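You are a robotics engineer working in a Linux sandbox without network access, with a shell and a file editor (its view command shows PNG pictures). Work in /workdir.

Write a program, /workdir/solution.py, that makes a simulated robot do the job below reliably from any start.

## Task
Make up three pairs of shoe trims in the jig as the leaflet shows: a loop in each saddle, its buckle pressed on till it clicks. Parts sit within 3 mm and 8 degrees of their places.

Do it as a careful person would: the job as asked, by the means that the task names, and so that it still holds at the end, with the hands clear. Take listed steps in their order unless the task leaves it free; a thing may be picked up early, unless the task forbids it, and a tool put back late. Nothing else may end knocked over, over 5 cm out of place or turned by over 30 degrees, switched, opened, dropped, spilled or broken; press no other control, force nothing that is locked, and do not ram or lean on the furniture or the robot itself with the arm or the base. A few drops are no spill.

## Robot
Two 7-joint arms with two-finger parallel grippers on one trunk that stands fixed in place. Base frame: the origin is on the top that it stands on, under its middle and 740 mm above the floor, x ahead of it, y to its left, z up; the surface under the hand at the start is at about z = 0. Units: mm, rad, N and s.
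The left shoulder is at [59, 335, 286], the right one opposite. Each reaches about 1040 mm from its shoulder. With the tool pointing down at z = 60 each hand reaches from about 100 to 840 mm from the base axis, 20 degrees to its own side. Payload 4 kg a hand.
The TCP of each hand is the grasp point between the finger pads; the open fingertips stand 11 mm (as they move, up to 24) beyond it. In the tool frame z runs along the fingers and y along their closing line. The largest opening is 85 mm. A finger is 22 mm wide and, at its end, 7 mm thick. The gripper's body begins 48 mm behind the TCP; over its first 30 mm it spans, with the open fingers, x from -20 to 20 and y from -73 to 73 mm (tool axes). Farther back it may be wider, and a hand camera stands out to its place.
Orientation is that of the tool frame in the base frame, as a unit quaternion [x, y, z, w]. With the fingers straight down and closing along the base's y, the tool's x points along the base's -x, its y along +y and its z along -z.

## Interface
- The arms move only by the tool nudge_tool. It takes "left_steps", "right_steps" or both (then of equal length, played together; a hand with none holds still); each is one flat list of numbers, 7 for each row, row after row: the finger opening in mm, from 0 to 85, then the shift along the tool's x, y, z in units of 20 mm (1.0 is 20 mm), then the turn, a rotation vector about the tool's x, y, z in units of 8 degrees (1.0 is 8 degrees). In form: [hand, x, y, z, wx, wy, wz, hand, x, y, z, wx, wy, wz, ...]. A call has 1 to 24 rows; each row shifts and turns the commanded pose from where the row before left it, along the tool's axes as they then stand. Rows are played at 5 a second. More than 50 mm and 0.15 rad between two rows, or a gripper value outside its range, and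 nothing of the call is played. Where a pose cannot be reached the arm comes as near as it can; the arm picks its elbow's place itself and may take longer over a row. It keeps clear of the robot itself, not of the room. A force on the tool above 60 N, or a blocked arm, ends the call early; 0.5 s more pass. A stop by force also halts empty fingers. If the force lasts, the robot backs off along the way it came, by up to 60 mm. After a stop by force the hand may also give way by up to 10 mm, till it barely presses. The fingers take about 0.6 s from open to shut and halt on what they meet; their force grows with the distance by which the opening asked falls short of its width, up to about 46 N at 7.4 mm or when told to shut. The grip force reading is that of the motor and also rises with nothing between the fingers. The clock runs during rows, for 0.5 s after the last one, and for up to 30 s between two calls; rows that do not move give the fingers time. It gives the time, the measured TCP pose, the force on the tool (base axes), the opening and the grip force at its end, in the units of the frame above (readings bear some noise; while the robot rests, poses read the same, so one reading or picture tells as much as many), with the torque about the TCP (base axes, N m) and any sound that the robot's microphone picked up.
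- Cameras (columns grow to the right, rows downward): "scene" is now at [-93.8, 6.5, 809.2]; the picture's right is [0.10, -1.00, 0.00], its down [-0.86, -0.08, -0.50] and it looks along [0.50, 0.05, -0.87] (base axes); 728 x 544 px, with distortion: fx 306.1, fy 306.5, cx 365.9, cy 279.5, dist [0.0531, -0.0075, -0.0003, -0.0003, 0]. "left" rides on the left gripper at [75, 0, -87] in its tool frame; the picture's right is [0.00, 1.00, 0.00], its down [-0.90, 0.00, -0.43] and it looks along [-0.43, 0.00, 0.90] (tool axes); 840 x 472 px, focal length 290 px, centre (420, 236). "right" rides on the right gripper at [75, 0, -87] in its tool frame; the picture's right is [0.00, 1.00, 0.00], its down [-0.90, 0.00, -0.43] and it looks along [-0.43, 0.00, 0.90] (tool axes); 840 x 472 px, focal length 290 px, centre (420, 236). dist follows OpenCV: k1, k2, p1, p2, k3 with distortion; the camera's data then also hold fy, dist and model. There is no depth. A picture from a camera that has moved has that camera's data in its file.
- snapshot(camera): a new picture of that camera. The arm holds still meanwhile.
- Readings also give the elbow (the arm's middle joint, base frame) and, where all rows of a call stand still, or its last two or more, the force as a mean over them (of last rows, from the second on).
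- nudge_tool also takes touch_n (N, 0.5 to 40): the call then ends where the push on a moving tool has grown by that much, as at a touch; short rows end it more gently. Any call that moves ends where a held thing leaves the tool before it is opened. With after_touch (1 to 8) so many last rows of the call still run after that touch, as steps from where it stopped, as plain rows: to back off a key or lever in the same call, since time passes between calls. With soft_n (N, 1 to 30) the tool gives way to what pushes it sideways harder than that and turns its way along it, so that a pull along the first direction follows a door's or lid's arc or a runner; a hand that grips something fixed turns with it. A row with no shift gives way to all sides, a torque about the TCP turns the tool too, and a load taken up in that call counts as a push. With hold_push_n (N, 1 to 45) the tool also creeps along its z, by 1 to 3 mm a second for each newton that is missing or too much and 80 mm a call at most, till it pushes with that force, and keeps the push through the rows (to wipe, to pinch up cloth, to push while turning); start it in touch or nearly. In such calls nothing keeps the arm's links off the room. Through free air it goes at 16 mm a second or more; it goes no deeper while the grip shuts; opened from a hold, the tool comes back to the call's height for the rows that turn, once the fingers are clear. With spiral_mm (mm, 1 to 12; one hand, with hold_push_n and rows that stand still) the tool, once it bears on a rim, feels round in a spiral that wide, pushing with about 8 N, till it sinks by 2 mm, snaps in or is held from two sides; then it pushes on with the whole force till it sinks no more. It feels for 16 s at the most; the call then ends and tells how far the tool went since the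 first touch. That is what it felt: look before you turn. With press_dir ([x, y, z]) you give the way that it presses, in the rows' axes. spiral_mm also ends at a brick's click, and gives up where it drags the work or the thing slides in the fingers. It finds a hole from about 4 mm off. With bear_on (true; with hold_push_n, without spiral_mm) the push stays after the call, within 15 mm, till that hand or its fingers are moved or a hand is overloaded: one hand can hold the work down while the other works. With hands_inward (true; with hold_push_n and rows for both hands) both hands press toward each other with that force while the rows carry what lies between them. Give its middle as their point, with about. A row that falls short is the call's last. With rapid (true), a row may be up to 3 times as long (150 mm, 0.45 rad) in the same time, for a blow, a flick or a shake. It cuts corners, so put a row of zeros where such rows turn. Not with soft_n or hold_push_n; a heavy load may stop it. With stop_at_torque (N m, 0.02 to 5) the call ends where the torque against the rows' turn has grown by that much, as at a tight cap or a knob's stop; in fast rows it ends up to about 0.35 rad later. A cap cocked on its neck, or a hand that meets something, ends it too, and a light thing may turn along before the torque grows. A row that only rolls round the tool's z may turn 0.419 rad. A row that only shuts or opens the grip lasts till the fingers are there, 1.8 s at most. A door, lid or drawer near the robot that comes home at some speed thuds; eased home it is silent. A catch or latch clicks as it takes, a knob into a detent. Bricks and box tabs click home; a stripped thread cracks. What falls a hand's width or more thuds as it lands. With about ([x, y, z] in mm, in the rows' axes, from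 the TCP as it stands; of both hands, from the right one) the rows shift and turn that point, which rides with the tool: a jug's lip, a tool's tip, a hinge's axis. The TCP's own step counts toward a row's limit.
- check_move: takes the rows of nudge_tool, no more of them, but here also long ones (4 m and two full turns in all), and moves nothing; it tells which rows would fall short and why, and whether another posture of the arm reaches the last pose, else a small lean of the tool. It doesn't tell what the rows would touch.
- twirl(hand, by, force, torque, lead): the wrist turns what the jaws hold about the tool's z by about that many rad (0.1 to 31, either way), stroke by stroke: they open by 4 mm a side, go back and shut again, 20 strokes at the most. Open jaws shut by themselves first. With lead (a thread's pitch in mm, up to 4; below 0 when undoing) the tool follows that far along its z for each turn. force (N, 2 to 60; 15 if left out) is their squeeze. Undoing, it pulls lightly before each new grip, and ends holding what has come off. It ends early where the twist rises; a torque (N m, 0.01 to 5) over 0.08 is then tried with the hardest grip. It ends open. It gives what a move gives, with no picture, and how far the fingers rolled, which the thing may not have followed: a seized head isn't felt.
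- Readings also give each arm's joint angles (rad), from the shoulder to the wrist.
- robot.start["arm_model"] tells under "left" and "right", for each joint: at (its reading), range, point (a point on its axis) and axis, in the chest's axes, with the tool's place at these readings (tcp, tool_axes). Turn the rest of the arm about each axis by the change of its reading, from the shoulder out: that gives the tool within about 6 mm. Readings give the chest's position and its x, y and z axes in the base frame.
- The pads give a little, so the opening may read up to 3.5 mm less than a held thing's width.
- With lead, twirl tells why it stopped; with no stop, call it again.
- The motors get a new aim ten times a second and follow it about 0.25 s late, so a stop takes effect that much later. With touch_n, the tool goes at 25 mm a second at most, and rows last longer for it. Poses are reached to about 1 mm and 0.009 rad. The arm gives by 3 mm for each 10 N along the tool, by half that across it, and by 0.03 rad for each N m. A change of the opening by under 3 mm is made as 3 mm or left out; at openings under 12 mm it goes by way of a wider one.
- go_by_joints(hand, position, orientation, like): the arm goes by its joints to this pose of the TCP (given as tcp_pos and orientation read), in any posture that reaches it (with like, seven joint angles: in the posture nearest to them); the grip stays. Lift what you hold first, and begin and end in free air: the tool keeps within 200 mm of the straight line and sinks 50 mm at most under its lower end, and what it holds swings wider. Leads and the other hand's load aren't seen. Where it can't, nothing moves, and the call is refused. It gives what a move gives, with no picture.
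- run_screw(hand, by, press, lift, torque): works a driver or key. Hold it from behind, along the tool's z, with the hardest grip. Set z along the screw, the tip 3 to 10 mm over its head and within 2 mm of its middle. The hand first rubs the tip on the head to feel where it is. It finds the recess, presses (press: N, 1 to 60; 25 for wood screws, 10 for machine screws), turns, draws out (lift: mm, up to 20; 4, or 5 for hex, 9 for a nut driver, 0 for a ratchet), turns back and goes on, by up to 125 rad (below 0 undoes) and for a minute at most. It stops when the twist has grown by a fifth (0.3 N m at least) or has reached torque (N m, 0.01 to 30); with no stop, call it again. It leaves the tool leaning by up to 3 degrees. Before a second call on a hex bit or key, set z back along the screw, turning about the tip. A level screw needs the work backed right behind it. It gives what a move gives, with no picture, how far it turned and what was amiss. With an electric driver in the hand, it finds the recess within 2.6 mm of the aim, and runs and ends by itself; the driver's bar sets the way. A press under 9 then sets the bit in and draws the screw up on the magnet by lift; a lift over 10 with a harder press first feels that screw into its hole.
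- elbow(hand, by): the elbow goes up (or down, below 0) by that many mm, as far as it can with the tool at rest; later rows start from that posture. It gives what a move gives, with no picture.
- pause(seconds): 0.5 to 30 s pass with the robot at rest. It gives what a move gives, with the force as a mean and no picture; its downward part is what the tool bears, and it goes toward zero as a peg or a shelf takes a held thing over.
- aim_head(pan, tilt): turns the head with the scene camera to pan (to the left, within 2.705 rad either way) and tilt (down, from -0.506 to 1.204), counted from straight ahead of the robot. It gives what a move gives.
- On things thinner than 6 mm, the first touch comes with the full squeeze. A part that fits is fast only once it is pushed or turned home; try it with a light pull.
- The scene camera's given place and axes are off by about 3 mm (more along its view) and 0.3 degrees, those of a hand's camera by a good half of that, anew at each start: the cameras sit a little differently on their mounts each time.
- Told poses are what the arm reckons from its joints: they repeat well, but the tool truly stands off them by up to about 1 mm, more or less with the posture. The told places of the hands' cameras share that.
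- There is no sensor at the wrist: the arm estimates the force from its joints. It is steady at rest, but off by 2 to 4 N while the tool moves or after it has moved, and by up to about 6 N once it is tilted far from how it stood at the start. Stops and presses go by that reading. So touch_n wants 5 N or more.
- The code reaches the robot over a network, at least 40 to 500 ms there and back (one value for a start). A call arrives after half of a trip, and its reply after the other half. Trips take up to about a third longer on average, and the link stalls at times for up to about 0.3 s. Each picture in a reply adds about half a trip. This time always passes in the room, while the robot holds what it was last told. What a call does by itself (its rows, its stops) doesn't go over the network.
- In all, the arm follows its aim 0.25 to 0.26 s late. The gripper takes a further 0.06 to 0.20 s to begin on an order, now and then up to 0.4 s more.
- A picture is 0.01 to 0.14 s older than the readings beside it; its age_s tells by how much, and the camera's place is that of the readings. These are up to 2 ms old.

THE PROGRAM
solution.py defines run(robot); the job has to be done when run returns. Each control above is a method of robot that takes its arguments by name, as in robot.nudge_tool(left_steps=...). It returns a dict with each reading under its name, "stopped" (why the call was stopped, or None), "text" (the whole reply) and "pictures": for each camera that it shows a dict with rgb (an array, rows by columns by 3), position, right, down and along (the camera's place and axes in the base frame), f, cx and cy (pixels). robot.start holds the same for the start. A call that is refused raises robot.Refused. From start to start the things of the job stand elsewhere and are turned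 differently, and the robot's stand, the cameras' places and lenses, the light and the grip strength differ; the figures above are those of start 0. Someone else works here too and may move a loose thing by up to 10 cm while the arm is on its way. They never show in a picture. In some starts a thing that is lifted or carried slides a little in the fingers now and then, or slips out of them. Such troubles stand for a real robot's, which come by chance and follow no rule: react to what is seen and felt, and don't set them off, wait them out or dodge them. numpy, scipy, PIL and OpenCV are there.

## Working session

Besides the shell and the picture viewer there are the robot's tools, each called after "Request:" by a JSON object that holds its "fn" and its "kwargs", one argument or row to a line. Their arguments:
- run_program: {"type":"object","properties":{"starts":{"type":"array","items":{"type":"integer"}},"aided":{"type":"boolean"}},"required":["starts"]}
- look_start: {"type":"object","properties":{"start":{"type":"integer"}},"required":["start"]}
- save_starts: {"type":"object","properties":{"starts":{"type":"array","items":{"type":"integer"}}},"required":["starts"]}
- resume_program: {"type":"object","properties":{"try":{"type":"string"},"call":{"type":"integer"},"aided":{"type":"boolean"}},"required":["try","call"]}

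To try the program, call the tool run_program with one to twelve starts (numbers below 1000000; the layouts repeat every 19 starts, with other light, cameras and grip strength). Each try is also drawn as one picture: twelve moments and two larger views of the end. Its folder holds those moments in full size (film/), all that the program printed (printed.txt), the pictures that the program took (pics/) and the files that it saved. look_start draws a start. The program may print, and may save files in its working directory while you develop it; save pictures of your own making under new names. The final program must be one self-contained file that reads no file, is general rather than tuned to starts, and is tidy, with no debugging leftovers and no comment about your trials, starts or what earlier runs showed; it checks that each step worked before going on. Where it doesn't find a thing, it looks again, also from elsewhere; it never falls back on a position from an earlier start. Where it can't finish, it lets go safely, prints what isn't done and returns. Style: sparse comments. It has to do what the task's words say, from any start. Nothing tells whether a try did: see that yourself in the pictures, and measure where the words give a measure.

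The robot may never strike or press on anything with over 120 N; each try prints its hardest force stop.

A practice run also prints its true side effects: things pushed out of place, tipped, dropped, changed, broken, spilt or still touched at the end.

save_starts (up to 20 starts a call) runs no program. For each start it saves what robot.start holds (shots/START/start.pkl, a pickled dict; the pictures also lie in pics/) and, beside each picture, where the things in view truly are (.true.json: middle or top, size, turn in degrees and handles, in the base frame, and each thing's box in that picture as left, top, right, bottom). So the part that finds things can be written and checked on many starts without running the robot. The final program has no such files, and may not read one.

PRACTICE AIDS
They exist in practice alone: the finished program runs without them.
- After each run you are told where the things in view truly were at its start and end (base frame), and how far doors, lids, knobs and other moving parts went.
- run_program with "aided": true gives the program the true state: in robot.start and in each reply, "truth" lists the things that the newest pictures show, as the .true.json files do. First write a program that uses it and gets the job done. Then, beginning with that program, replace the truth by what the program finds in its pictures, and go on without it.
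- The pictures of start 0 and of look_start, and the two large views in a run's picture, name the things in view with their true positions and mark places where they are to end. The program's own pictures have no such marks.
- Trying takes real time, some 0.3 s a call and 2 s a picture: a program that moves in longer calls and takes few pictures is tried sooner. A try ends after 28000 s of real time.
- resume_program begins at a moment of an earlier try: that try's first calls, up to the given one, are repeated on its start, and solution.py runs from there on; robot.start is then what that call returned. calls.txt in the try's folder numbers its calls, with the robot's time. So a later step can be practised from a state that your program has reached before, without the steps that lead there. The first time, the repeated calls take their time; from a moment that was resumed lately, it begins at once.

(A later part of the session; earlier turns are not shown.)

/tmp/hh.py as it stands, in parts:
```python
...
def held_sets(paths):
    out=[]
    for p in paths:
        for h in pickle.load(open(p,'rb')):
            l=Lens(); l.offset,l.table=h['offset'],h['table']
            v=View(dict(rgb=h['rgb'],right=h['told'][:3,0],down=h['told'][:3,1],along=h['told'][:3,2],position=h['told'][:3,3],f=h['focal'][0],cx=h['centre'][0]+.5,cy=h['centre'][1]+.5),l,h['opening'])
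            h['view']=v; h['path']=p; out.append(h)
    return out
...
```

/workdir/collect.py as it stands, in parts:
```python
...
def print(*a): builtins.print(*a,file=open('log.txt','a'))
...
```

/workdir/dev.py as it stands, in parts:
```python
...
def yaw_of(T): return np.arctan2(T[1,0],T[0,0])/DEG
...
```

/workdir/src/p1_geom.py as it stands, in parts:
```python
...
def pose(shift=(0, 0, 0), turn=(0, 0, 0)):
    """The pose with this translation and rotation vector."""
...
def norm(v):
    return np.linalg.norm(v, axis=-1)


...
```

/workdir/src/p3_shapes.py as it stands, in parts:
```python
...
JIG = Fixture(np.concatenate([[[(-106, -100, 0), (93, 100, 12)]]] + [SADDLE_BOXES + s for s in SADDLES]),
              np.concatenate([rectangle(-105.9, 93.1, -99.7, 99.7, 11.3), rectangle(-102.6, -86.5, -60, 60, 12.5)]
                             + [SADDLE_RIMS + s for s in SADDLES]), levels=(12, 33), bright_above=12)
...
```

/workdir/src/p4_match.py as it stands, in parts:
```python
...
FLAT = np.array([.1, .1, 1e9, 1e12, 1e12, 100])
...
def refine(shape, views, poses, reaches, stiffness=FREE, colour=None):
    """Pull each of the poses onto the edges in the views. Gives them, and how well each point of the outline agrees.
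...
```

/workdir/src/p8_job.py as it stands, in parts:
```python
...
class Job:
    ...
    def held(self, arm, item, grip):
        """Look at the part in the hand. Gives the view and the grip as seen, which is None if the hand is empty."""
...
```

```bash
cd /workdir && cat > /tmp/h3.py <<'E'
import sys; sys.path.insert(0,'/tmp'); sys.path.insert(0,'/workdir')
from hh import *
for run in ('017_start0','017_start4'):
  H=[h for h in held_sets([f'runs/{run}/held.pkl'])]; last=None
  for h in H:
    v=h['view']; J=h['jig']
    if norm(h['tool'][:2,3]-J[:2,3])>90 or (last is not None and norm(h['tool'][:2,3]-last)<5): continue
    last=h['tool'][:2,3]
    P,s=refine(JIG,[v],J@pose(2.5*np.array([0*X,X,-X,Y,-Y])),(5,4,3,2,2),FLAT)
    print(h['n'],h['tool'][:3,3].round(),'y%.0f'%yaw_of(h['tool']),'->',P[0,:2,3],'%.2f'%yaw_of(P[0]),'%.2f'%s[0],'spread %.2f'%np.ptp(P[:,:2,3],axis=0).max(),'off',h['offset'][0,3].round(1))
E
python /tmp/h3.py | sed 's/  */ /g'; grep -n -A12 '^16[6-9] go_by' runs/017_start0/all.txt | sed 's/  */ /g' | cut -c1-150 | head -24; sed -n '/^328 /,/^338 /p' runs/017_start0/all.txt | sed 's/  */ /g' | cut -c1-150
```

```text
108:168 go_by r [310.6, -204.3, 98.0] F [0.2, -0.9, 2.0] w 40.3 0.2 
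109-171 nudge r [311.2, -204.4, 70.1] F [-0.7, -1.7, 2.2] w 40.3 0.1 42.0 {'touch_n': 15} 
110-172 nudge r [311.0, -204.1, 45.5] F [0.9, -1.8, 2.3] w 40.3 0.0 42.0 {'touch_n': 6} 
111-173 nudge r [311.6, -203.8, 49.1] F [-0.7, -3.7, 13.9] w 18.5 3.5 20.0 
112-174 nudge r [311.2, -203.8, 49.4] F [1.1, -1.0, 1.3] w 42.1 0.1 42.0 
113-175 nudge r [311.0, -203.8, 98.1] F [0.2, -2.1, 2.4] w 42.1 0.1 42.0 
114-176 go_by r [360.0, -232.2, 107.6] F [-0.2, -1.5, 0.8] w 42.1 0.1 
115-178 go_by r [327.5, -181.7, 120.5] F [1.3, -1.9, 0.2] w 42.1 0.0 
116-180 nudge r [327.5, -181.8, 120.4] F [1.3, -1.9, 0.2] w 42.1 0.0 42.0 
117-181 go_by r [311.5, -203.5, 97.9] F [0.0, -1.0, 1.4] w 42.1 0.1 
118-184 nudge r [311.4, -203.6, 69.4] F [0.2, -1.8, 1.6] w 42.1 0.0 42.0 {'touch_n': 15} 
119-185 nudge r [311.6, -203.8, 44.3] F [0.7, -0.8, 1.1] w 42.1 0.1 42.0 {'touch_n': 6} 
120-186 nudge r [311.6, -203.8, 44.5] F [0.7, -0.9, 1.3] w 28.9 45.4 20.0 
328 nudge r [354.4, -0.6, 60.8] F [-0.6, -0.4, 4.0] w 29.1 36.7 20.0 {'touch_n': 6} stopped in r the force on the tool changed by as much as was asked
329 nudge r [354.4, -0.2, 60.5] F [-2.2, -1.8, 11.8] w 29.1 38.1 20.0 {'hold_push_n': 12} 
330 nudge r [354.5, 0.0, 60.6] F [-3.2, -1.6, 18.0] w 29.1 37.0 20.0 {'hold_push_n': 19} 
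331 nudge r [354.5, 0.3, 60.4] F [-4.9, -4.9, 26.0] w 29.1 37.5 20.0 {'hold_push_n': 26} 
332 nudge r [354.6, 0.2, 59.7] F [-5.2, -5.9, 32.4] w 28.9 37.5 20.0 {'hold_push_n': 33} 
333 nudge r [354.9, 0.1, 58.8] F [-6.7, -7.4, 38.0] w 29.1 39.7 20.0 {'hold_push_n': 39} 
334 nudge r [355.0, 0.1, 58.5] F [-8.3, -8.8, 45.2] w 29.6 40.5 20.0 {'hold_push_n': 45} 
335 nudge r [354.2, -0.4, 59.1] F [-0.4, -1.2, 2.8] w 29.1 39.0 20.0 {'hold_push_n': 2} 
336 nudge r [353.6, -1.2, 102.7] F [-0.1, -1.7, 1.2] w 29.1 38.6 20.0 
337 go_by r [355.6, -0.7, 108.0] F [0.1, -1.0, 1.1] w 29.1 39.3 
340 nudge r [355.2, 0.9, 73.1] F [0.6, -1.9, 1.0] w 29.1 39.5 20.0 {'touch_n': 15} 
341 nudge r [355.4, 0.1, 63.2] F [-0.5, -1.5, 1.8] w 28.9 38.7 20.0 {'touch_n': 6} stopped in r the force on the tool changed by as much as was asked;
342 nudge r [355.0, 1.1, 104.2] F [1.2, -1.1, 2.3] w 28.9 39.2 20.0 
343 go_by r [354.7, -0.6, 109.1] F [0.0, -2.1, 0.2] w 28.9 38.8 
346 nudge r [354.7, -2.2, 72.7] F [0.9, -2.0, 1.0] w 28.9 38.4 20.0 {'touch_n': 15} 
347 nudge r [354.8, -0.8, 62.9] F [1.0, 1.4, -0.4] w 28.9 38.2 20.0 {'touch_n': 6} stopped in r the force on the tool changed by as much as was asked;
348 nudge r [355.1, -2.1, 105.0] F [1.5, -2.1, -0.6] w 28.9 38.4 20.0 
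349 go_by r [140.4, -20.7, 101.6] F [1.2, 0.3, 0.7] w 28.9 38.7 
351 nudge r [140.2, -21.3, 39.1] F [0.7, -1.7, 2.4] w 28.9 38.6 20.0 {'touch_n': 15} 
352 nudge r [140.4, -19.8, 33.2] F [-0.4, -2.0, 1.0] w 28.9 39.0 20.0 {'touch_n': 6} stopped in r the force on the tool changed by as much as was aske
353 nudge r [141.0, -20.4, 105.0] F [1.0, -2.2, 3.0] w 28.9 38.8 20.0 
354 go_by r [140.6, -60.4, 101.7] F [0.3, -1.9, 1.6] w 28.9 38.2 
356 nudge r [141.0, -60.3, 39.2] F [1.2, -1.4, 2.6] w 28.9 38.1 20.0 {'touch_n': 15} 
357 nudge r [141.0, -59.8, 33.3] F [-0.4, -1.5, 3.5] w 28.9 38.6 20.0 {'touch_n': 6} stopped in r the force on the tool changed by as much as was aske
358 nudge r [140.6, -60.4, 104.3] F [1.8, -0.6, 1.1] w 28.9 38.7 20.0 
359 go_by r [140.1, 19.2, 101.2] F [0.1, -0.6, 2.0] w 28.9 38.1 
361 nudge r [140.6, 19.1, 38.7] F [0.3, -0.1, 0.9] w 28.9 38.5 20.0 {'touch_n': 15} 
362 nudge r [140.6, 19.0, 33.5] F [0.1, -0.9, 2.4] w 28.9 38.4 20.0 {'touch_n': 6} stopped in r the force on the tool changed by as much as was asked;
363 nudge r [139.9, 19.4, 103.5] F [-1.1, -1.7, 0.7] w 28.9 38.4 20.0 
364 go_by r [139.6, 59.2, 101.8] F [0.8, -3.0, 0.5] w 28.9 38.6 
366 nudge r [139.6, 58.2, 38.9] F [-0.6, -1.5, 2.8] w 28.9 38.5 20.0 {'touch_n': 15} 
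367 nudge r [139.7, 59.3, 33.1] F [1.0, -0.1, 3.4] w 28.9 38.9 20.0 {'touch_n': 6} stopped in r the force on the tool changed by as much as was asked;
368 nudge r [139.5, 58.7, 104.0] F [0.2, -0.9, 1.9] w 28.9 38.3 20.0 
369 go_by r [139.2, -20.6, 101.4] F [-0.8, -0.2, 2.6] w 28.9 38.3 
371 nudge r [139.7, -20.6, 39.1] F [-0.2, -0.9, 1.6] w 28.9 38.7 20.0 {'touch_n': 15} 
372 nudge r [139.8, -20.9, 33.4] F [0.5, -1.4, 2.1] w 28.9 39.2 20.0 {'touch_n': 6} stopped in r the force on the tool changed by as much as was asked
373 nudge r [139.8, -21.3, 104.4] F [-0.4, -1.6, 0.9] w 28.9 38.3 20.0 
374 go_by r [300.6, -264.5, 103.7] F [0.8, -2.6, 2.2] w 28.9 38.5 
375 nudge r [300.0, -263.8, 57.2] F [-0.2, -0.1, 2.3] w 28.9 38.4 20.0 {'touch_n': 15} 
376 nudge r [300.3, -263.6, 51.4] F [-0.3, -2.1, 2.5] w 28.9 38.7 20.0 {'touch_n': 6} stopped in r the force on the tool changed by as much as was ask
377 nudge r [300.2, -263.6, 51.3] F [-0.2, -2.1, 1.8] w 37.2 0.0 37.0 
378 nudge r [298.3, -264.0, 99.7] F [-0.9, -2.8, 1.9] w 37.2 0.1 37.0 
379 go_by r [266.2, -263.3, 118.0] F [-0.3, -3.2, 2.6] w 37.2 0.0 
381 go_by r [295.4, -253.9, 123.3] F [0.3, -2.5, 0.1] w 37.2 0.0 
383 nudge r [295.3, -254.0, 123.2] F [0.4, -2.4, 0.1] w 42.1 0.0 42.0 
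384 go_by r [271.6, -263.2, 130.7] F [-0.3, -1.5, 0.8] w 42.1 0.0 
385 go_by r [300.3, -263.3, 98.1] F [-0.7, -1.9, 1.6] w 42.1 0.0 
388 nudge r [300.6, -263.2, 79.1] F [0.3, -2.0, 1.9] w 42.1 0.1 42.0 {'touch_n': 15} 
389 nudge r [300.2, -263.0, 53.7] F [-0.7, -1.9, 2.5] w 42.1 0.0 42.0 {'touch_n': 6} 
390 nudge r [300.8, -263.0, 55.4] F [-1.0, -1.2, 7.2] w 20.0 0.4 20.0 
391 nudge r [301.2, -263.0, 56.5] F [-0.3, -2.5, 1.7] w 42.1 0.1 42.0 
392 nudge r [300.3, -262.5, 98.6] F [0.3, -2.4, 2.9] w 42.1 0.0 42.0 
393 go_by r [299.9, -589.7, 300.6] F [1.6, -0.6, -0.4] w 42.1 0.2 
394 go_by l [495.4, 254.8, 266.2] F [-1.7, 0.5, 0.0] w 40.0 0.1 
395 go_by l [348.4, -235.5, 115.7] F [0.0, 0.4, -1.1] w 40.0 0.1 
397 go_by l [309.0, -268.3, 133.0] F [1.0, -0.1, -1.6] w 40.0 0.1 
399 nudge l [309.3, -268.2, 132.7] F [1.1, -0.2, -1.8] w 43.2 0.1 42.0 
400 go_by l [304.0, -262.5, 97.3] F [1.1, -0.6, 0.3] w 43.2 0.0 
403 nudge l [302.9, -262.6, 78.3] F [0.6, -1.5, -1.6] w 43.2 0.0 42.0 {'touch_n': 15} 
404 nudge l [303.1, -262.9, 52.6] F [0.1, -1.8, -2.5] w 43.2 0.0 42.0 {'touch_n': 6} 
405 nudge l [303.1, -262.9, 52.9] F [-0.5, -2.3, -1.8] w 28.9 45.0 20.0 
406 nudge l [303.2, -262.5, 102.5] F [0.7, -0.6, -2.0] w 28.9 44.6 20.0 
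408 go_by l [354.3, 0.2, 108.9] F [0.7, 1.3, -0.2] w 28.9 44.0 
411 nudge l [355.6, 0.0, 73.9] F [0.6, -2.0, 0.5] w 28.9 44.5 20.0 {'touch_n': 15} 
412 nudge l [355.8, 0.6, 56.9] F [0.8, -2.0, -0.4] w 28.9 44.7 20.0 {'touch_n': 6} 
413 nudge l [356.2, -0.2, 56.5] F [-1.2, 0.1, 11.2] w 28.9 44.1 20.0 {'hold_push_n': 12} 
414 nudge l [356.3, -0.4, 56.5] F [-2.6, 2.0, 18.2] w 28.9 44.4 20.0 {'hold_push_n': 19} 
415 nudge l [356.2, -0.6, 56.4] F [-2.6, 2.4, 25.6] w 28.9 44.7 20.0 {'hold_push_n': 26} 
416 nudge l [356.4, -0.9, 55.9] F [-4.7, 4.6, 34.2] w 28.9 45.0 20.0 {'hold_push_n': 33} 
417 nudge l [356.5, -1.1, 44.9] F [-6.7, 3.6, 30.1] w 28.3 42.5 20.0 {'hold_push_n': 39} 
418 nudge l [356.3, -0.8, 44.6] F [1.4, -4.3, 2.2] w 28.3 41.8 20.0 {'hold_push_n': 2} 
419 nudge l [355.6, 0.0, 101.2] F [0.0, -0.4, -0.1] w 28.3 41.8 20.0 
420 go_by l [355.5, 0.4, 108.3] F [-0.2, -0.3, -1.0] w 28.3 41.0 
422 go_by l [297.7, -262.2, 108.2] F [-0.2, -0.5, -1.0] w 28.3 41.6 
423 nudge l [297.1, -262.1, 60.7] F [-0.3, 0.5, 0.3] w 28.3 41.9 20.0 {'touch_n': 15} 
424 nudge l [297.2, -262.7, 53.2] F [-0.8, 0.6, 0.1] w 28.3 42.3 20.0 {'touch_n': 6} stopped in rthe force on the tool changed by as much as was asked
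425 nudge l [297.3, -261.5, 53.3] F [-0.9, 0.2, 0.2] w 36.9 0.1 37.0 
426 nudge l [284.1, -259.0, 102.1] F [-0.6, -0.3, 0.8] w 36.9 0.1 37.0 
427 go_by l [352.0, -234.6, 114.8] F [1.1, -1.8, -0.8] w 36.9 0.0 
429 go_by l [311.9, -267.5, 131.6] F [-1.5, -0.9, 0.0] w 36.9 0.0 
431 go_by l [435.6, 60.7, 180.0] F [-0.2, -0.9, -1.8] w 36.9 0.1 
433 go_by l [429.0, 288.0, 179.5] F [0.1, -0.3, -1.8] w 36.9 0.0 
435 go_by l [407.5, 508.5, 179.9] F [-0.8, -0.4, -0.2] w 36.9 0.0 
437 go_by l [122.1, 508.7, 179.6] F [0.5, -0.3, -0.6] w 36.9 0.1 
439 go_by l [198.9, 287.9, 179.5] F [0.3, -0.9, 0.5] w 36.9 0.0 
441 go_by l [198.1, 87.7, 179.2] F [0.3, -0.1, 1.4] w 36.9 0.0 
443 go_by l [299.7, 590.0, 300.3] F [1.3, 0.9, 0.6] w 36.9 0.0 
444 go_by r [380.1, -395.3, 178.8] F [0.7, -0.5, 2.0] w 42.1 0.0 
446 go_by r [199.3, -352.3, 181.2] F [0.6, -2.9, 0.3] w 42.1 0.0 
448 go_by r [198.8, -168.0, 179.4] F [0.6, -1.1, 2.2] w 42.1 0.1 
450 go_by r [408.8, -188.8, 179.3] F [0.3, -1.3, 1.9] w 42.1 0.1 
452 go_by r [361.2, -317.8, 107.1] F [0.7, -2.2, 0.6] w 42.1 0.0 
454 go_by r [382.0, -253.6, 111.1] F [-0.7, -2.4, 3.3] w 42.1 0.0 
456 go_by r [310.1, -285.0, 132.5] F [2.1, -0.9, 2.7] w 42.1 0.0 
457 go_by r [298.2, -305.9, 110.9] F [1.8, -1.3, 1.7] w 42.1 0.0 
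459 go_by r [342.8, -262.9, 123.6] F [0.0, -4.5, 1.9] w 42.1 0.0 
461 go_by r [299.8, -589.9, 299.9] F [1.2, 0.1, 1.1] w 42.1 0.1 
462 go_by l [461.5, -57.4, 255.7] F [-0.1, 0.9, -1.1] w 36.9 0.1 
463 go_by l [380.7, -241.1, 108.2] F [0.8, 0.8, 0.0] w 36.9 0.0 
465 go_by l [342.5, -268.9, 124.4] F [0.6, 0.1, -1.1] w 36.9 0.0 
467 go_by l [343.8, -228.1, 128.8] F [0.5, 0.0, -0.7] w 36.9 0.1 
468 go_by l [347.8, -220.7, 111.4] F [-1.9, -0.4, -1.2] w 36.9 0.0 
470 go_by l [316.7, -240.3, 119.6] F [0.7, 0.2, 1.0] w 36.9 0.0 
472 nudge l [316.6, -240.3, 119.3] F [0.8, -0.4, 0.5] w 42.1 0.0 42.0 
473 go_by l [281.7, -236.7, 114.4] F [-1.0, -0.6, 0.4] w 42.1 0.0 
474 go_by l [307.7, -265.1, 101.2] F [-1.2, 0.9, 0.8] w 42.1 0.1 
477 nudge l [320.9, -266.5, 63.9] F [-0.9, 0.4, -0.6] w 42.1 0.1 42.0 {'touch_n': 15} 
478 nudge l [329.6, -268.2, 40.8] F [-0.2, 0.2, 0.8] w 42.1 0.0 42.0 {'touch_n': 6} 
479 nudge l [329.4, -268.2, 40.8] F [-0.3, 0.1, 1.0] w 28.3 45.5 20.0 
480 nudge l [317.4, -266.6, 107.7] F [-0.2, 1.3, -0.3] w 28.3 44.8 20.0 
482 go_by l [144.8, -50.4, 131.5] F [0.3, 0.0, -0.5] w 28.3 44.9 
483 go_by l [145.0, -50.4, 101.0] F [-0.1, -1.4, -0.1] w 28.3 45.4 
485 nudge l [144.8, -50.5, 39.9] F [-0.8, -1.4, 0.7] w 28.3 45.0 20.0 {'touch_n': 15} 
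486 nudge l [145.3, -50.4, 31.2] F [-0.6, 0.2, 1.2] w 28.3 44.3 20.0 {'touch_n': 6} stopped in rthe force on the tool changed by as much as was asked;
487 nudge l [145.3, -50.4, 31.1] F [-0.8, 0.1, 0.5] w 41.6 0.0 41.0 
488 nudge l [176.2, 3.5, 99.8] F [-0.9, 0.8, 1.6] w 41.6 0.1 41.0 
489 go_by l [207.3, -26.2, 115.8] F [-2.3, 1.0, -0.1] w 41.6 0.1 
490 go_by l [111.4, -11.4, 96.8] F [-1.8, 0.5, 0.6] w 41.6 0.0 
492 go_by l [121.3, -29.8, 126.2] F [-1.5, -0.7, -2.2] w 41.6 0.1 
493 go_by l [117.7, -43.0, 109.3] F [-0.5, -0.5, -0.8] w 41.6 0.0 
495 go_by l [125.2, -24.8, 128.7] F [-1.1, 1.2, 0.0] w 41.6 0.1 
496 go_by l [151.1, -59.9, 112.6] F [-0.6, 0.4, -0.3] w 41.6 0.1 
498 go_by l [145.3, -49.7, 112.3] F [-0.9, -0.8, -2.8] w 41.6 0.1 
500 nudge l [145.3, -50.0, 112.3] F [-0.9, -0.8, -2.9] w 41.6 0.1 42.0 
501 go_by l [81.6, -56.3, 129.6] F [-1.1, 0.0, -0.8] w 41.6 0.1 
502 go_by l [133.2, -72.3, 99.6] F [-2.1, -0.4, -2.8] w 41.6 0.1 
505 nudge l [137.9, -63.2, 57.2] F [-0.9, -0.8, 2.0] w 41.6 0.0 42.0 {'touch_n': 15} 
506 nudge l [140.3, -58.6, 32.6] F [-0.7, -1.9, -0.9] w 41.6 0.1 42.0 {'touch_n': 6} 
507 nudge l [140.1, -60.7, 36.5] F [-2.2, -1.7, 6.8] w 20.3 0.4 20.0 
508 nudge l [140.1, -60.7, 36.6] F [-2.0, -0.2, -0.6] w 42.4 0.1 42.0 
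509 nudge l [132.9, -72.5, 100.3] F [0.2, 0.7, -0.1] w 42.4 0.1 42.0 
510 go_by l [126.4, -83.9, 106.4] F [-0.6, 1.3, -0.5] w 42.4 0.1 
512 go_by l [117.5, -66.2, 107.9] F [-0.3, -0.1, -0.6] w 42.4 0.1 
514 go_by l [110.5, -55.9, 107.4] F [-0.2, 0.0, 0.2] w 42.4 0.1 
516 go_by l [248.9, -58.8, 151.6] F [-1.5, 0.2, 2.2] w 42.4 0.1 
517 go_by l [141.3, -21.2, 107.0] F [-0.5, -0.3, 3.3] w 42.4 0.1 
519 nudge l [142.1, -21.5, 107.1] F [-0.3, -0.4, 3.3] w 42.4 0.1 42.0 
520 go_by l [276.4, -45.5, 143.5] F [0.1, 1.0, 1.4] w 42.4 0.1 
521 go_by l [134.8, -74.6, 100.2] F [-0.4, -0.2, 0.3] w 42.4 0.0 
524 nudge l [139.3, -63.5, 56.1] F [-1.0, 0.3, 0.6] w 42.4 0.0 42.0 {'touch_n': 15} 
525 nudge l [141.5, -58.7, 32.0] F [-0.2, 0.4, 0.3] w 42.4 0.0 42.0 {'touch_n': 6} 
526 nudge l [142.1, -60.7, 36.6] F [0.7, 0.9, 9.0] w 20.0 1.7 20.0 
527 nudge l [142.1, -61.0, 36.9] F [-0.1, 0.6, 0.0] w 42.4 0.1 42.0 
528 nudge l [134.7, -74.4, 100.7] F [0.9, -0.6, 0.5] w 42.4 0.1 42.0 
529 go_by l [160.9, -24.0, 106.5] F [-1.9, 0.2, 1.8] w 42.4 0.1 
531 go_by l [157.7, -4.9, 126.3] F [-1.7, 1.4, -0.6] w 42.4 0.1 
532 go_by l [160.0, -25.7, 106.2] F [-2.4, -1.8, -0.4] w 42.4 0.1 
534 go_by l [170.9, 16.1, 115.5] F [-2.7, -1.5, -1.4] w 42.4 0.1 
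535 go_by l [160.1, -31.5, 108.1] F [-0.4, 0.6, 0.5] w 42.4 0.1 
537 go_by l [184.2, -46.9, 132.1] F [-2.0, 0.2, -0.1] w 42.4 0.1 
538 go_by l [171.4, -36.7, 106.3] F [0.5, -1.1, 0.8] w 42.4 0.1 
540 go_by l [299.4, 590.3, 300.3] F [0.9, -0.6, 0.4] w 42.4 0.0 
541 go_by r [154.5, -89.8, 104.8] F [-1.7, -1.6, 1.9] w 42.1 0.1 
543 go_by r [152.5, -52.5, 111.8] F [-0.6, -0.3, 1.5] w 42.1 0.0 
545 go_by r [175.5, -53.9, 107.2] F [0.0, -2.5, 0.8] w 42.1 0.0 
547 go_by r [159.6, -24.7, 107.3] F [0.8, -2.8, -0.5] w 42.1 0.0 
549 nudge r [159.9, -24.7, 107.2] F [0.8, -2.8, -0.4] w 42.1 0.0 42.0 
550 go_by r [131.3, -58.8, 100.7] F [0.0, -0.3, 2.0] w 42.1 0.0 
553 nudge r [136.4, -57.3, 57.2] F [-0.4, -1.3, 2.7] w 42.1 0.0 42.0 {'touch_n': 15} 
554 nudge r [139.3, -55.1, 32.0] F [-1.2, -0.5, 2.6] w 42.1 0.2 42.0 {'touch_n': 6} 
555 nudge r [139.2, -55.1, 32.1] F [-1.2, -0.1, 3.0] w 28.9 45.1 20.0 
556 nudge r [134.3, -57.4, 108.5] F [-0.4, -0.7, 0.8] w 28.9 44.8 20.0 
558 go_by r [141.7, -19.5, 111.2] F [0.6, -4.6, 0.8] w 28.9 45.8 
560 nudge r [141.3, -19.8, 50.1] F [-0.8, -3.0, 3.3] w 28.9 45.2 20.0 {'touch_n': 15} 
561 nudge r [142.0, -20.0, 39.0] F [-0.3, -3.1, 0.5] w 28.9 43.6 20.0 {'touch_n': 6} stopped in r the force on the tool changed by as much as was aske
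562 nudge r [142.1, -20.0, 39.0] F [0.7, -2.8, 1.4] w 40.8 0.1 41.0 
563 nudge r [156.2, -12.5, 100.4] F [-0.7, -3.5, 1.4] w 40.8 0.0 41.0 
564 go_by r [169.4, -2.9, 100.3] F [0.9, -2.5, 2.3] w 40.8 0.1 
566 go_by r [170.9, -13.8, 127.4] F [-0.4, -1.9, 1.4] w 40.8 0.0 
567 go_by r [168.2, -23.8, 101.7] F [0.5, -2.9, 0.0] w 40.8 0.0 
569 go_by r [140.1, -38.4, 129.5] F [0.5, -2.7, 0.4] w 40.8 0.1 
570 go_by r [136.6, -47.8, 102.0] F [-0.2, -0.7, 2.6] w 41.1 0.0 
572 go_by r [146.1, -30.0, 105.6] F [-0.7, -1.5, 2.2] w 40.8 0.0 
574 nudge r [146.0, -29.9, 105.5] F [-0.8, -1.6, 2.2] w 40.8 0.0 42.0 
575 go_by r [96.8, -22.5, 134.2] F [1.1, -2.2, 1.6] w 40.8 0.0 
< truncated lines 189-645 >
...by r [299.3, -589.8, 300.2] F [-0.2, -1.8, 1.6] w 40.8 0.0 
1207 go_by l [138.3, 20.1, 104.5] F [1.5, -0.1, -0.2] w 37.7 0.0 
1209 go_by l [150.8, 10.0, 108.2] F [2.1, 0.6, -0.6] w 37.7 0.1 
1211 go_by l [180.0, -16.7, 106.8] F [-0.4, -1.3, -0.3] w 37.7 0.0 
1213 go_by l [164.4, -45.9, 106.7] F [1.2, -1.8, 0.0] w 37.7 0.0 
1215 go_by l [437.3, -117.0, 277.2] F [0.3, 1.7, 0.5] w 37.7 0.1 
1216 go_by l [210.5, 590.1, 300.0] F [2.1, -1.3, 1.7] w 37.7 0.1 
1217 go_by r [158.4, -54.1, 102.4] F [1.0, -1.8, 1.3] w 40.8 0.0 
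1219 go_by r [158.2, -17.0, 109.4] F [-1.5, 0.5, 1.3] w 40.8 0.0 
1221 go_by r [242.1, 72.5, 140.5] F [-0.6, -1.0, 2.3] w 40.8 0.1 
1222 go_by r [180.9, -18.1, 105.0] F [0.8, -1.1, -0.8] w 40.8 0.0 
1224 go_by r [164.5, 11.2, 105.0] F [-0.1, -3.3, 1.6] w 40.8 0.1 
1226 go_by r [419.1, -232.0, 130.4] F [0.4, -2.2, 1.4] w 40.8 0.0 
1227 go_by r [428.8, -335.5, 105.7] F [0.3, 0.3, 1.0] w 40.8 0.0 
1229 go_by r [518.1, -381.7, 164.8] F [0.0, 0.5, 1.6] w 40.8 0.0 
1230 go_by r [382.4, -329.4, 98.2] F [-0.1, -1.7, 2.1] w 40.8 0.1 
1232 nudge r [382.5, -329.4, 98.3] F [-0.1, -1.6, 2.1] w 40.8 0.1 42.0 
1233 go_by r [421.7, -342.8, 97.7] F [0.9, -0.6, 1.9] w 40.8 0.0 
1236 nudge r [421.0, -342.9, 49.5] F [-1.2, -1.8, 1.7] w 40.8 0.0 42.0 {'touch_n': 15} 
1237 nudge r [421.4, -342.9, 24.3] F [0.0, -1.9, 2.0] w 40.8 0.0 42.0 {'touch_n': 6} 
1238 nudge r [421.4, -342.9, 24.4] F [0.1, -1.9, 1.2] w 28.9 37.1 20.0 
1239 nudge r [421.5, -342.5, 101.0] F [-0.8, -1.0, 0.5] w 28.9 37.4 20.0 
1241 go_by r [419.0, -340.2, 100.5] F [0.9, -2.5, 0.5] w 28.9 37.5 
1243 nudge r [419.7, -340.2, 39.1] F [-0.6, -1.5, 1.2] w 28.9 36.7 20.0 {'touch_n': 15} 
1244 nudge r [420.0, -340.2, 24.2] F [0.8, -1.8, 2.8] w 28.9 37.2 20.0 {'touch_n': 6} stopped in r the force on the tool changed by as much as was ask
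1245 nudge r [420.0, -340.3, 24.2] F [0.8, -1.7, 2.6] w 40.8 0.1 41.0 
1246 nudge r [419.7, -340.3, 99.2] F [2.1, -1.7, 2.4] w 40.8 0.0 41.0 
1247 go_by r [390.4, -322.6, 100.7] F [0.4, -2.0, 2.1] w 40.8 0.1 
1249 go_by r [379.3, -340.2, 127.6] F [0.3, -2.6, 1.6] w 40.8 0.0 
1250 go_by r [391.8, -343.2, 101.6] F [-1.0, -2.5, 2.2] w 40.8 0.1 
1252 nudge r [391.9, -343.4, 101.9] F [-1.0, -2.6, 2.0] w 40.8 0.0 42.0 
1253 go_by r [395.8, -346.5, 126.3] F [0.1, -2.4, 1.0] w 40.8 0.0 
1254 go_by r [419.3, -341.4, 97.9] F [-1.3, -2.9, 0.8] w 40.8 0.1 
1257 nudge r [419.1, -341.2, 50.2] F [1.2, -1.9, 2.3] w 40.8 0.1 42.0 {'touch_n': 15} 
1258 nudge r [419.5, -341.3, 24.9] F [-0.5, -1.0, 0.6] w 40.8 0.1 42.0 {'touch_n': 6} 
1259 nudge r [419.4, -341.3, 24.8] F [-0.6, -0.9, 0.7] w 28.9 37.0 20.0 
1260 nudge r [418.9, -340.7, 100.4] F [-2.0, -1.3, 1.5] w 28.9 37.2 20.0 
1262 go_by r [421.2, -340.8, 104.4] F [0.7, -0.1, 0.5] w 28.9 37.1 
1264 nudge r [421.6, -339.8, 41.8] F [-0.5, -2.2, 2.9] w 28.9 37.0 20.0 {'touch_n': 15} 
1265 nudge r [421.2, -339.9, 24.9] F [-1.9, -1.8, 2.3] w 28.9 37.3 20.0 {'touch_n': 6} 
1266 nudge r [421.3, -339.9, 24.8] F [-1.9, -1.7, 2.1] w 40.8 0.2 41.0 
1267 nudge r [420.4, -340.3, 98.3] F [-0.4, -1.6, 0.3] w 40.8 0.0 41.0 
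1268 go_by r [390.5, -322.3, 99.9] F [-0.5, -1.8, 3.3] w 40.8 0.0 
1270 go_by r [379.5, -339.8, 127.9] F [-0.9, -0.8, 1.0] w 40.8 0.2 
1271 go_by r [391.4, -342.8, 102.0] F [0.4, -2.9, 1.1] w 40.8 0.1 
1273 nudge r [391.6, -343.1, 102.3] F [0.3, -2.8, 1.1] w 40.8 0.1 42.0 
1274 go_by r [396.5, -345.1, 126.6] F [1.0, -3.0, 2.5] w 40.8 0.1 
1275 go_by r [421.0, -340.8, 97.5] F [-0.6, -0.4, 1.0] w 40.8 0.1 
1278 nudge r [420.9, -340.7, 49.8] F [1.9, -1.7, 1.7] w 40.8 0.1 42.0 {'touch_n': 15} 
1279 nudge r [421.9, -340.7, 25.1] F [0.3, -1.1, 0.3] w 40.8 0.0 42.0 {'touch_n': 6} 
1280 nudge r [421.9, -340.8, 25.3] F [0.1, -1.9, 0.6] w 28.9 36.7 20.0 
1281 nudge r [422.1, -340.3, 101.3] F [0.6, -2.1, 0.5] w 28.9 36.8 20.0 
1283 go_by r [421.6, -340.2, 103.5] F [0.4, -1.0, 0.6] w 28.9 37.1 
1285 nudge r [421.8, -340.2, 41.4] F [-0.6, -2.6, 2.2] w 28.9 37.0 20.0 {'touch_n': 15} 
1286 nudge r [421.8, -340.4, 25.3] F [-0.3, -2.6, 4.9] w 28.9 37.6 20.0 {'touch_n': 6} 
1287 nudge r [421.9, -340.3, 24.2] F [-0.4, -1.8, 2.0] w 40.8 0.1 41.0 
1288 nudge r [420.6, -340.1, 97.9] F [-0.7, -1.1, 0.9] w 40.8 0.0 41.0 
1289 go_by r [390.3, -323.1, 100.7] F [1.0, -1.4, 1.3] w 40.8 0.1 
1291 go_by r [379.7, -340.1, 127.6] F [0.3, -1.1, 0.6] w 40.8 0.0 
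1292 go_by r [392.3, -343.5, 101.4] F [-0.5, -0.7, 1.3] w 40.8 0.1 
1294 nudge r [392.4, -343.7, 101.7] F [-0.5, -0.7, 1.3] w 40.8 0.1 42.0 
1295 go_by r [397.5, -345.9, 126.5] F [0.2, -2.8, 1.2] w 40.8 0.0 
1296 go_by r [421.6, -340.8, 97.3] F [0.9, -2.2, 1.4] w 40.8 0.1 
1299 nudge r [421.6, -341.0, 49.7] F [0.1, -2.4, 0.0] w 40.8 0.1 42.0 {'touch_n': 15} 
1300 nudge r [422.3, -340.5, 24.8] F [0.1, -1.5, 2.1] w 40.8 0.0 42.0 {'touch_n': 6} 
1301 nudge r [422.3, -340.5, 25.0] F [-0.1, -1.4, 2.8] w 28.9 36.9 20.0 
1302 nudge r [421.7, -340.6, 100.7] F [0.1, -0.9, 0.4] w 28.9 44.8 20.0 
1304 go_by r [422.6, -341.0, 104.8] F [0.4, -1.5, 1.7] w 28.9 45.3 
1306 nudge r [422.6, -341.0, 42.0] F [0.0, -1.0, -0.7] w 28.9 45.4 20.0 {'touch_n': 15} 
1307 nudge r [422.8, -341.1, 25.3] F [1.0, -1.5, 2.4] w 28.9 45.0 20.0 {'touch_n': 6} 
1308 nudge r [422.8, -341.2, 25.3] F [1.1, -1.6, 1.8] w 40.8 0.0 41.0 
1309 nudge r [421.9, -341.0, 98.4] F [0.0, -2.4, 1.6] w 40.8 0.0 41.0 
1310 go_by r [390.1, -323.0, 100.3] F [0.5, -1.5, 1.4] w 40.8 0.1 
1312 go_by r [379.6, -339.3, 127.2] F [0.7, -1.9, 1.0] w 40.8 0.0 
1313 go_by r [391.7, -343.3, 101.6] F [-0.1, -2.0, 1.6] w 40.8 0.0 
1315 nudge r [392.0, -343.2, 101.9] F [-0.1, -1.9, 1.5] w 40.8 0.0 42.0 
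1316 go_by r [396.4, -345.9, 126.1] F [-1.4, -2.0, 1.2] w 40.8 0.1 
1317 go_by r [422.2, -341.8, 97.9] F [-1.3, -0.6, 1.4] w 40.8 0.0 
1320 nudge r [421.8, -341.9, 50.2] F [-0.1, -0.6, 1.9] w 40.8 0.1 42.0 {'touch_n': 15} 
1321 nudge r [421.9, -342.0, 25.4] F [-1.4, -1.2, 2.5] w 40.8 0.1 42.0 {'touch_n': 6} 
1322 nudge r [422.0, -341.9, 25.3] F [-1.5, -1.1, 2.6] w 28.9 36.9 20.0 
1323 nudge r [422.4, -341.8, 101.1] F [0.1, -1.6, -0.3] w 28.9 37.4 20.0 
1325 go_by r [420.5, -340.6, 101.3] F [-1.5, -2.0, 1.5] w 28.9 36.6 
1327 nudge r [420.7, -340.0, 39.2] F [1.3, -1.4, 2.0] w 28.9 36.9 20.0 {'touch_n': 15} 
1328 nudge r [420.7, -340.1, 24.8] F [-0.9, -2.4, 3.2] w 28.9 37.3 20.0 {'touch_n': 6} stopped in r the force on the tool changed by as much as was as
1329 nudge r [420.7, -340.1, 24.7] F [-0.6, -2.2, 2.7] w 40.8 0.2 41.0 
1330 nudge r [421.3, -340.0, 98.5] F [-0.2, -0.9, 0.7] w 40.8 0.0 41.0 
1331 go_by r [390.5, -323.0, 100.2] F [0.6, -2.6, 0.6] w 40.8 0.0 
1333 go_by r [379.4, -340.8, 126.8] F [-0.2, -2.4, 1.3] w 40.8 0.0 
1334 go_by r [392.2, -342.9, 101.7] F [0.0, -3.4, 1.0] w 40.8 0.2 
1336 nudge r [392.3, -343.2, 102.0] F [-0.1, -3.4, 1.1] w 40.8 0.0 42.0 
1337 go_by r [396.6, -345.1, 126.3] F [-0.3, -1.7, 1.3] w 40.8 0.0 
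1338 go_by r [420.6, -341.0, 97.7] F [0.8, -2.2, 1.8] w 40.8 0.1 
1341 nudge r [420.3, -340.7, 51.1] F [0.5, -1.9, 1.0] w 40.8 0.1 42.0 {'touch_n': 15} 
1342 nudge r [420.3, -340.8, 25.3] F [1.8, -1.7, 1.1] w 40.8 0.1 42.0 {'touch_n': 6} 
1343 nudge r [420.3, -340.8, 25.6] F [1.8, -1.6, 1.2] w 28.9 44.9 20.0 
1344 nudge r [420.5, -340.9, 101.4] F [0.3, -1.8, 0.5] w 28.9 45.5 20.0 
1346 go_by r [421.3, -341.0, 104.6] F [-0.8, 0.1, 1.0] w 28.9 45.2 
1348 nudge r [421.6, -340.9, 42.5] F [1.4, -2.1, 1.3] w 28.9 45.3 20.0 {'touch_n': 15} 
1349 nudge r [421.3, -341.0, 25.5] F [0.5, -1.4, 2.0] w 28.9 45.8 20.0 {'touch_n': 6} 
1350 nudge r [421.3, -341.0, 25.5] F [0.4, -1.3, 1.2] w 40.8 0.0 41.0 
1351 nudge r [421.2, -341.3, 98.6] F [-0.9, -2.4, 2.1] w 40.8 0.0 41.0 
1352 go_by r [390.7, -323.1, 99.7] F [0.6, -2.5, 2.0] w 40.8 0.0 
1354 go_by r [379.3, -339.9, 126.7] F [-0.4, -2.6, 1.8] w 40.8 0.0 
1355 go_by r [391.6, -343.2, 101.6] F [0.7, -1.9, 0.9] w 40.8 0.1 
1357 nudge r [391.8, -343.3, 101.9] F [0.5, -1.9, 0.8] w 40.8 0.1 42.0 
1358 go_by r [396.4, -346.7, 126.2] F [-1.5, -3.1, 0.9] w 40.8 0.1 
1359 go_by r [421.3, -341.9, 97.8] F [-1.0, -0.3, 1.6] w 40.8 0.1 
1362 nudge r [420.7, -341.9, 50.0] F [-0.4, -1.9, 1.5] w 40.8 0.1 42.0 {'touch_n': 15} 
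1363 nudge r [421.2, -342.1, 24.8] F [0.6, -2.2, 2.4] w 40.8 0.0 42.0 {'touch_n': 6} 
1364 nudge r [421.1, -342.1, 24.7] F [0.7, -2.2, 2.6] w 28.9 36.7 20.0 
1365 nudge r [420.9, -341.5, 100.9] F [0.2, -2.8, 0.8] w 28.9 37.1 20.0 
1367 go_by r [421.8, -340.4, 105.1] F [-0.7, -2.9, 1.0] w 28.9 36.8 
1369 nudge r [421.5, -340.5, 42.6] F [0.2, -3.0, 1.5] w 28.9 36.9 20.0 {'touch_n': 15} 
1370 nudge r [422.2, -340.7, 25.6] F [1.0, -0.9, 0.7] w 28.9 36.9 20.0 {'touch_n': 6} 
1371 nudge r [422.2, -340.7, 25.6] F [1.1, -0.9, 0.8] w 40.8 0.1 41.0 
1372 nudge r [420.3, -339.6, 98.0] F [-0.3, -1.7, 1.8] w 40.8 0.0 41.0 
1373 go_by r [390.5, -323.2, 99.9] F [-0.6, -1.2, 2.8] w 40.8 0.0 
1375 go_by r [380.2, -340.1, 126.8] F [-1.5, -2.7, 1.7] w 40.8 0.1 
1376 go_by r [391.8, -342.7, 101.3] F [0.2, -1.1, 2.4] w 40.8 0.0 
1378 nudge r [392.0, -342.8, 101.5] F [0.2, -1.1, 2.3] w 40.8 0.0 42.0 
1379 go_by r [396.8, -345.4, 126.0] F [0.7, -2.6, 2.2] w 40.8 0.0 
1380 go_by r [421.9, -341.2, 98.2] F [0.7, -2.5, 1.0] w 40.8 0.0 
1383 nudge r [421.5, -341.1, 50.3] F [1.6, -1.8, 0.4] w 40.8 0.1 42.0 {'touch_n': 15} 
1384 nudge r [421.9, -341.3, 24.7] F [-1.3, -1.8, -0.4] w 40.8 0.0 42.0 {'touch_n': 6} 
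1385 nudge r [421.8, -341.2, 25.4] F [0.0, -0.9, 2.3] w 28.9 36.8 20.0 
1386 nudge r [422.0, -341.6, 100.7] F [-0.1, -0.1, 1.5] w 28.9 36.6 20.0 
1388 go_by r [421.2, -340.7, 104.4] F [1.0, -1.7, 1.8] w 28.9 36.7 
1390 nudge r [421.4, -341.1, 41.7] F [0.4, -2.1, 2.7] w 28.9 37.0 20.0 {'touch_n': 15} 
1391 nudge r [421.6, -341.0, 25.9] F [-1.2, -0.9, 5.8] w 28.9 36.9 20.0 {'touch_n': 6} 
1392 nudge r [421.4, -341.0, 24.7] F [0.6, -0.2, 3.5] w 40.8 0.1 41.0 
1393 nudge r [420.6, -341.0, 99.0] F [-0.2, -2.0, 0.3] w 40.8 0.1 41.0 
1394 go_by r [390.2, -322.8, 99.9] F [0.0, -1.2, 1.3] w 40.8 0.1 
1396 go_by r [380.1, -339.6, 127.2] F [1.6, -3.2, 0.7] w 40.8 0.1 
1397 go_by r [391.9, -343.5, 101.7] F [0.1, -1.6, 0.8] w 40.8 0.0 
1399 nudge r [392.1, -343.5, 102.0] F [0.1, -1.7, 0.6] w 40.8 0.1 42.0 
1400 go_by r [397.1, -346.4, 126.3] F [0.0, -1.2, 0.6] w 40.8 0.1 
1401 go_by r [421.4, -342.0, 97.7] F [-0.7, -1.3, 1.3] w 40.8 0.1 
1404 nudge r [421.7, -342.0, 50.4] F [-0.5, -0.9, 1.7] w 40.8 0.1 42.0 {'touch_n': 15} 
1405 nudge r [421.2, -342.1, 25.2] F [1.6, -2.8, 1.4] w 40.8 0.1 42.0 {'touch_n': 6} 
1406 nudge r [422.1, -342.1, 25.4] F [0.8, -1.3, 2.4] w 28.9 36.9 20.0 
1407 nudge r [421.8, -341.5, 101.0] F [-0.4, -1.6, 2.2] w 28.9 37.0 20.0 
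1409 go_by r [421.3, -340.5, 103.9] F [0.4, -0.6, 0.9] w 28.9 37.4 
1411 nudge r [421.2, -340.5, 40.9] F [0.1, -1.6, 2.1] w 28.9 36.9 20.0 {'touch_n': 15} 
1412 nudge r [421.6, -340.4, 25.6] F [0.4, -1.5, 5.0] w 28.9 37.3 20.0 {'touch_n': 6} 
1413 nudge r [421.3, -340.6, 24.2] F [1.5, -2.3, 1.5] w 40.8 0.0 41.0 
1414 nudge r [421.0, -340.9, 98.3] F [-0.8, -1.7, 0.5] w 40.8 0.1 41.0 
1415 go_by r [299.8, -590.6, 300.3] F [-0.7, -1.2, 1.2] w 40.8 0.1 
1416 go_by l [260.4, -220.0, 107.7] F [0.8, 0.4, 1.2] w 37.7 0.0 
1418 go_by l [220.4, -253.2, 124.0] F [2.4, 1.3, -0.2] w 37.7 0.0 
1420 nudge l [220.7, -253.0, 124.2] F [2.7, 1.7, -0.3] w 42.4 0.1 42.0 
1421 go_by l [214.3, -247.3, 97.1] F [1.6, -0.6, 0.5] w 42.4 0.1 
1424 nudge l [214.5, -247.1, 70.1] F [1.8, 0.1, 0.7] w 42.4 0.1 42.0 {'touch_n': 15} 
1425 nudge l [214.8, -247.1, 44.9] F [1.2, 1.1, 0.5] w 42.4 0.0 42.0 {'touch_n': 6} 
1426 nudge l [214.9, -248.5, 49.1] F [1.4, 0.1, 6.1] w 20.8 1.5 20.0 
1427 nudge l [214.9, -248.6, 49.5] F [1.6, -0.2, 0.8] w 42.4 0.1 42.0 
1428 nudge l [214.4, -247.5, 98.2] F [1.2, -0.8, -0.2] w 42.4 0.1 42.0 
1429 go_by l [270.6, -247.7, 108.0] F [0.6, -1.8, 0.0] w 42.4 0.1 
1431 go_by l [222.4, -252.3, 124.0] F [1.8, -1.2, 0.8] w 42.4 0.0 
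1433 nudge l [222.6, -252.2, 123.5] F [1.8, -1.2, 0.8] w 42.4 0.1 42.0 
1434 go_by l [214.3, -250.1, 97.2] F [0.3, -1.2, 1.7] w 42.4 0.0 
1437 nudge l [214.3, -250.3, 69.3] F [-1.9, -0.4, 1.2] w 42.4 0.0 42.0 {'touch_n': 15} 
1438 nudge l [214.5, -250.5, 43.9] F [-0.2, -0.1, -0.1] w 42.4 0.1 42.0 {'touch_n': 6} 
1439 nudge l [214.5, -250.6, 44.0] F [-0.2, -0.1, 0.2] w 28.9 37.5 20.0 
1440 nudge l [214.5, -250.8, 102.0] F [0.2, 0.8, 1.2] w 28.9 37.6 20.0 
1442 go_by l [267.8, -63.9, 107.8] F [1.5, -1.3, -2.2] w 28.9 38.1 
1445 nudge l [267.4, -63.7, 74.3] F [1.2, -0.1, 0.4] w 28.9 37.4 20.0 {'touch_n': 15} 
1446 nudge l [267.4, -64.8, 61.3] F [1.2, -0.6, 1.0] w 28.9 37.9 20.0 {'touch_n': 6} stopped in rthe force on the tool changed by as much as was asked
1447 nudge l [267.5, -64.8, 60.5] F [0.3, 1.2, 12.1] w 28.9 38.1 20.0 {'hold_push_n': 12} 
1448 nudge l [267.5, -64.8, 60.0] F [-0.9, 2.9, 18.6] w 28.9 38.3 20.0 {'hold_push_n': 19} 
1449 nudge l [267.6, -64.6, 59.6] F [-2.1, 5.0, 24.9] w 28.9 39.6 20.0 {'hold_push_n': 26} 
1450 nudge l [267.6, -64.6, 59.4] F [-1.7, 7.2, 33.0] w 28.9 39.3 20.0 {'hold_push_n': 33} 
1451 nudge l [267.6, -64.6, 59.4] F [-2.4, 8.7, 39.4] w 28.9 39.8 20.0 {'hold_push_n': 39} 
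1452 nudge l [267.6, -64.6, 59.3] F [-2.8, 9.5, 41.8] w 28.9 39.9 20.0 {'hold_push_n': 45} 
1453 nudge l [267.4, -64.1, 59.7] F [0.7, -0.6, 0.4] w 28.9 39.6 20.0 {'hold_push_n': 2} 
1454 nudge l [267.1, -63.7, 103.2] F [-1.0, 0.1, 1.2] w 28.9 39.1 20.0 
1455 go_by l [267.1, -63.8, 109.5] F [-0.6, 0.2, 0.4] w 28.9 39.2 
1458 nudge l [267.0, -64.0, 72.4] F [1.8, -1.3, 1.4] w 28.9 39.5 20.0 {'touch_n': 15} 
1459 nudge l [267.0, -63.9, 59.7] F [2.1, -1.3, 2.2] w 28.9 40.0 20.0 {'touch_n': 6} stopped in rthe force on the tool changed by as much as was asked
1460 nudge l [267.0, -64.1, 59.7] F [1.2, 1.7, 12.8] w 28.9 39.3 20.0 {'hold_push_n': 12} 
1461 nudge l [267.0, -64.3, 59.7] F [0.2, 3.7, 19.4] w 28.9 39.5 20.0 {'hold_push_n': 19} 
1462 nudge l [267.2, -64.3, 59.6] F [0.0, 3.1, 22.9] w 28.9 39.3 20.0 {'hold_push_n': 26} 
1463 nudge l [267.3, -64.4, 59.5] F [-1.4, 7.0, 32.9] w 28.9 39.3 20.0 {'hold_push_n': 33} 
1464 nudge l [267.3, -64.4, 59.5] F [-2.2, 7.8, 38.7] w 28.9 39.9 20.0 {'hold_push_n': 39} 
1465 nudge l [267.7, -64.7, 48.4] F [-0.8, 2.5, 22.9] w 28.3 38.9 20.0 {'hold_push_n': 45} snap 
1466 nudge l [266.8, -63.9, 48.8] F [4.3, -0.2, 1.7] w 28.9 39.4 20.0 {'hold_push_n': 2} 
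1467 nudge l [266.9, -63.9, 48.8] F [2.5, -1.5, 1.0] w 40.0 0.1 40.0 
1468 nudge l [263.9, -64.1, 98.9] F [0.7, -1.6, 2.2] w 40.0 0.2 40.0 
1469 go_by l [300.0, 590.0, 299.6] F [0.5, -0.5, -0.1] w 40.3 0.1 
1470 go_by r [300.0, -590.3, 300.0] F [-0.4, -0.8, 2.1] w 40.8 0.0 Traceback (most recent call last):
  File "/tmp/h3.py", line 9, in <module>
    P,s=refine(JIG,[v],J@pose(2.5*np.array([0*X,X,-X,Y,-Y])),(5,4,3,2,2),FLAT)
        ~~~~~~^^^^^^^^^^^^^^^^^^^^^^^^^^^^^^^^^^^^^^^^^^^^^^^^^^^^^^^^^^^^^^^^
  File "/workdir/src/p4_match.py", line 153, in refine
    points, tangents, visible = shape.outline(moved(inv(poses), view.camera[None, :3, 3]))
                                ~~~~~~~~~~~~~^^^^^^^^^^^^^^^^^^^^^^^^^^^^^^^^^^^^^^^^^^^^^
  File "/workdir/src/p3_shapes.py", line 44, in outline
    return self.points, self.tangents, ~self.hides(eye, self.points)
                                        ~~~~~~~~~~^^^^^^^^^^^^^^^^^^
  File "/workdir/src/p3_shapes.py", line 39, in hides
    a, b = (self.boxes[:, 0] + .3 - eye) / ray, (self.boxes[:, 1] - .3 - eye) / ray
           ~~~~~~~~~~~~~~~~~~~~~~~~~~~~~~^~~~~
ValueError: operands could not be broadcast together with shapes (5,121,3) (5,418,1,3) 
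```

```bash
cd /workdir && cat > al <<'E'
#!/bin/sh
# al RUN from to
awk -v a=$2 -v b=$3 '$1>=a && $1<=b' /workdir/runs/$1/all.txt | sed 's/, /,/g; s/the force on the tool changed.*/TOUCH/; s/stopped in r//; s/  */ /g' | tr -d "{}'" | cut -c1-130 | head -60
E
chmod +x al; cat > solution.py <<'E'
import numpy as np
def run(robot):
    def raw(tag,rows,**kw):
        r=robot.nudge_tool(left_steps=[float(x) for q in rows for x in q],**kw)
        print(tag,r['left_tcp_pos'],'F',r['left_ft_force'],'w',r['left_grip_width'],r.get('heard') or '',(r['stopped'] or '')[28:75]); return r
    def tr():
        t=robot.snapshot(camera='left')['truth']
        print('   ',[(x['name'][8:12],x['centre'],x['yaw'],x['tilt']) for x in t if abs(x['centre'][0]-355)<15 and abs(x['centre'][1]-64)<15])
    raw('hold8',[[20,0,0,0,0,0,0]]*5,hold_push_n=8); tr()
    raw('hold1',[[20,0,0,0,0,0,0]]*5,hold_push_n=1)
    raw('open',[[38,0,0,0,0,0,0]]*2); tr()
    raw('up',[[38,0,0,-.6,0,0,0]]); g=16
    raw('shut',[[g,0,0,0,0,0,0]]*2); tr()
    raw('touch',[[g,0,0,.05,0,0,0]]*12,touch_n=6); tr()
    for f in (10,16,22,30,38,45):
        r=raw('hold%d'%f,[[g,0,0,0,0,0,0]]*5,hold_push_n=f)
        if r['stopped']: break
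    tr()
    raw('up',[[g,0,0,-.9,0,0,0]]); tr()
    raw('touch',[[g,0,0,.1,0,0,0]]*12,touch_n=6)
    for i in range(8):
        r=raw('step',[[g,0,0,.1,0,0,0]])
        if r['stopped']: break
    raw('up',[[g,0,0,-.9,0,0,0]]*2); tr()
E
```

```text
(no output)
```

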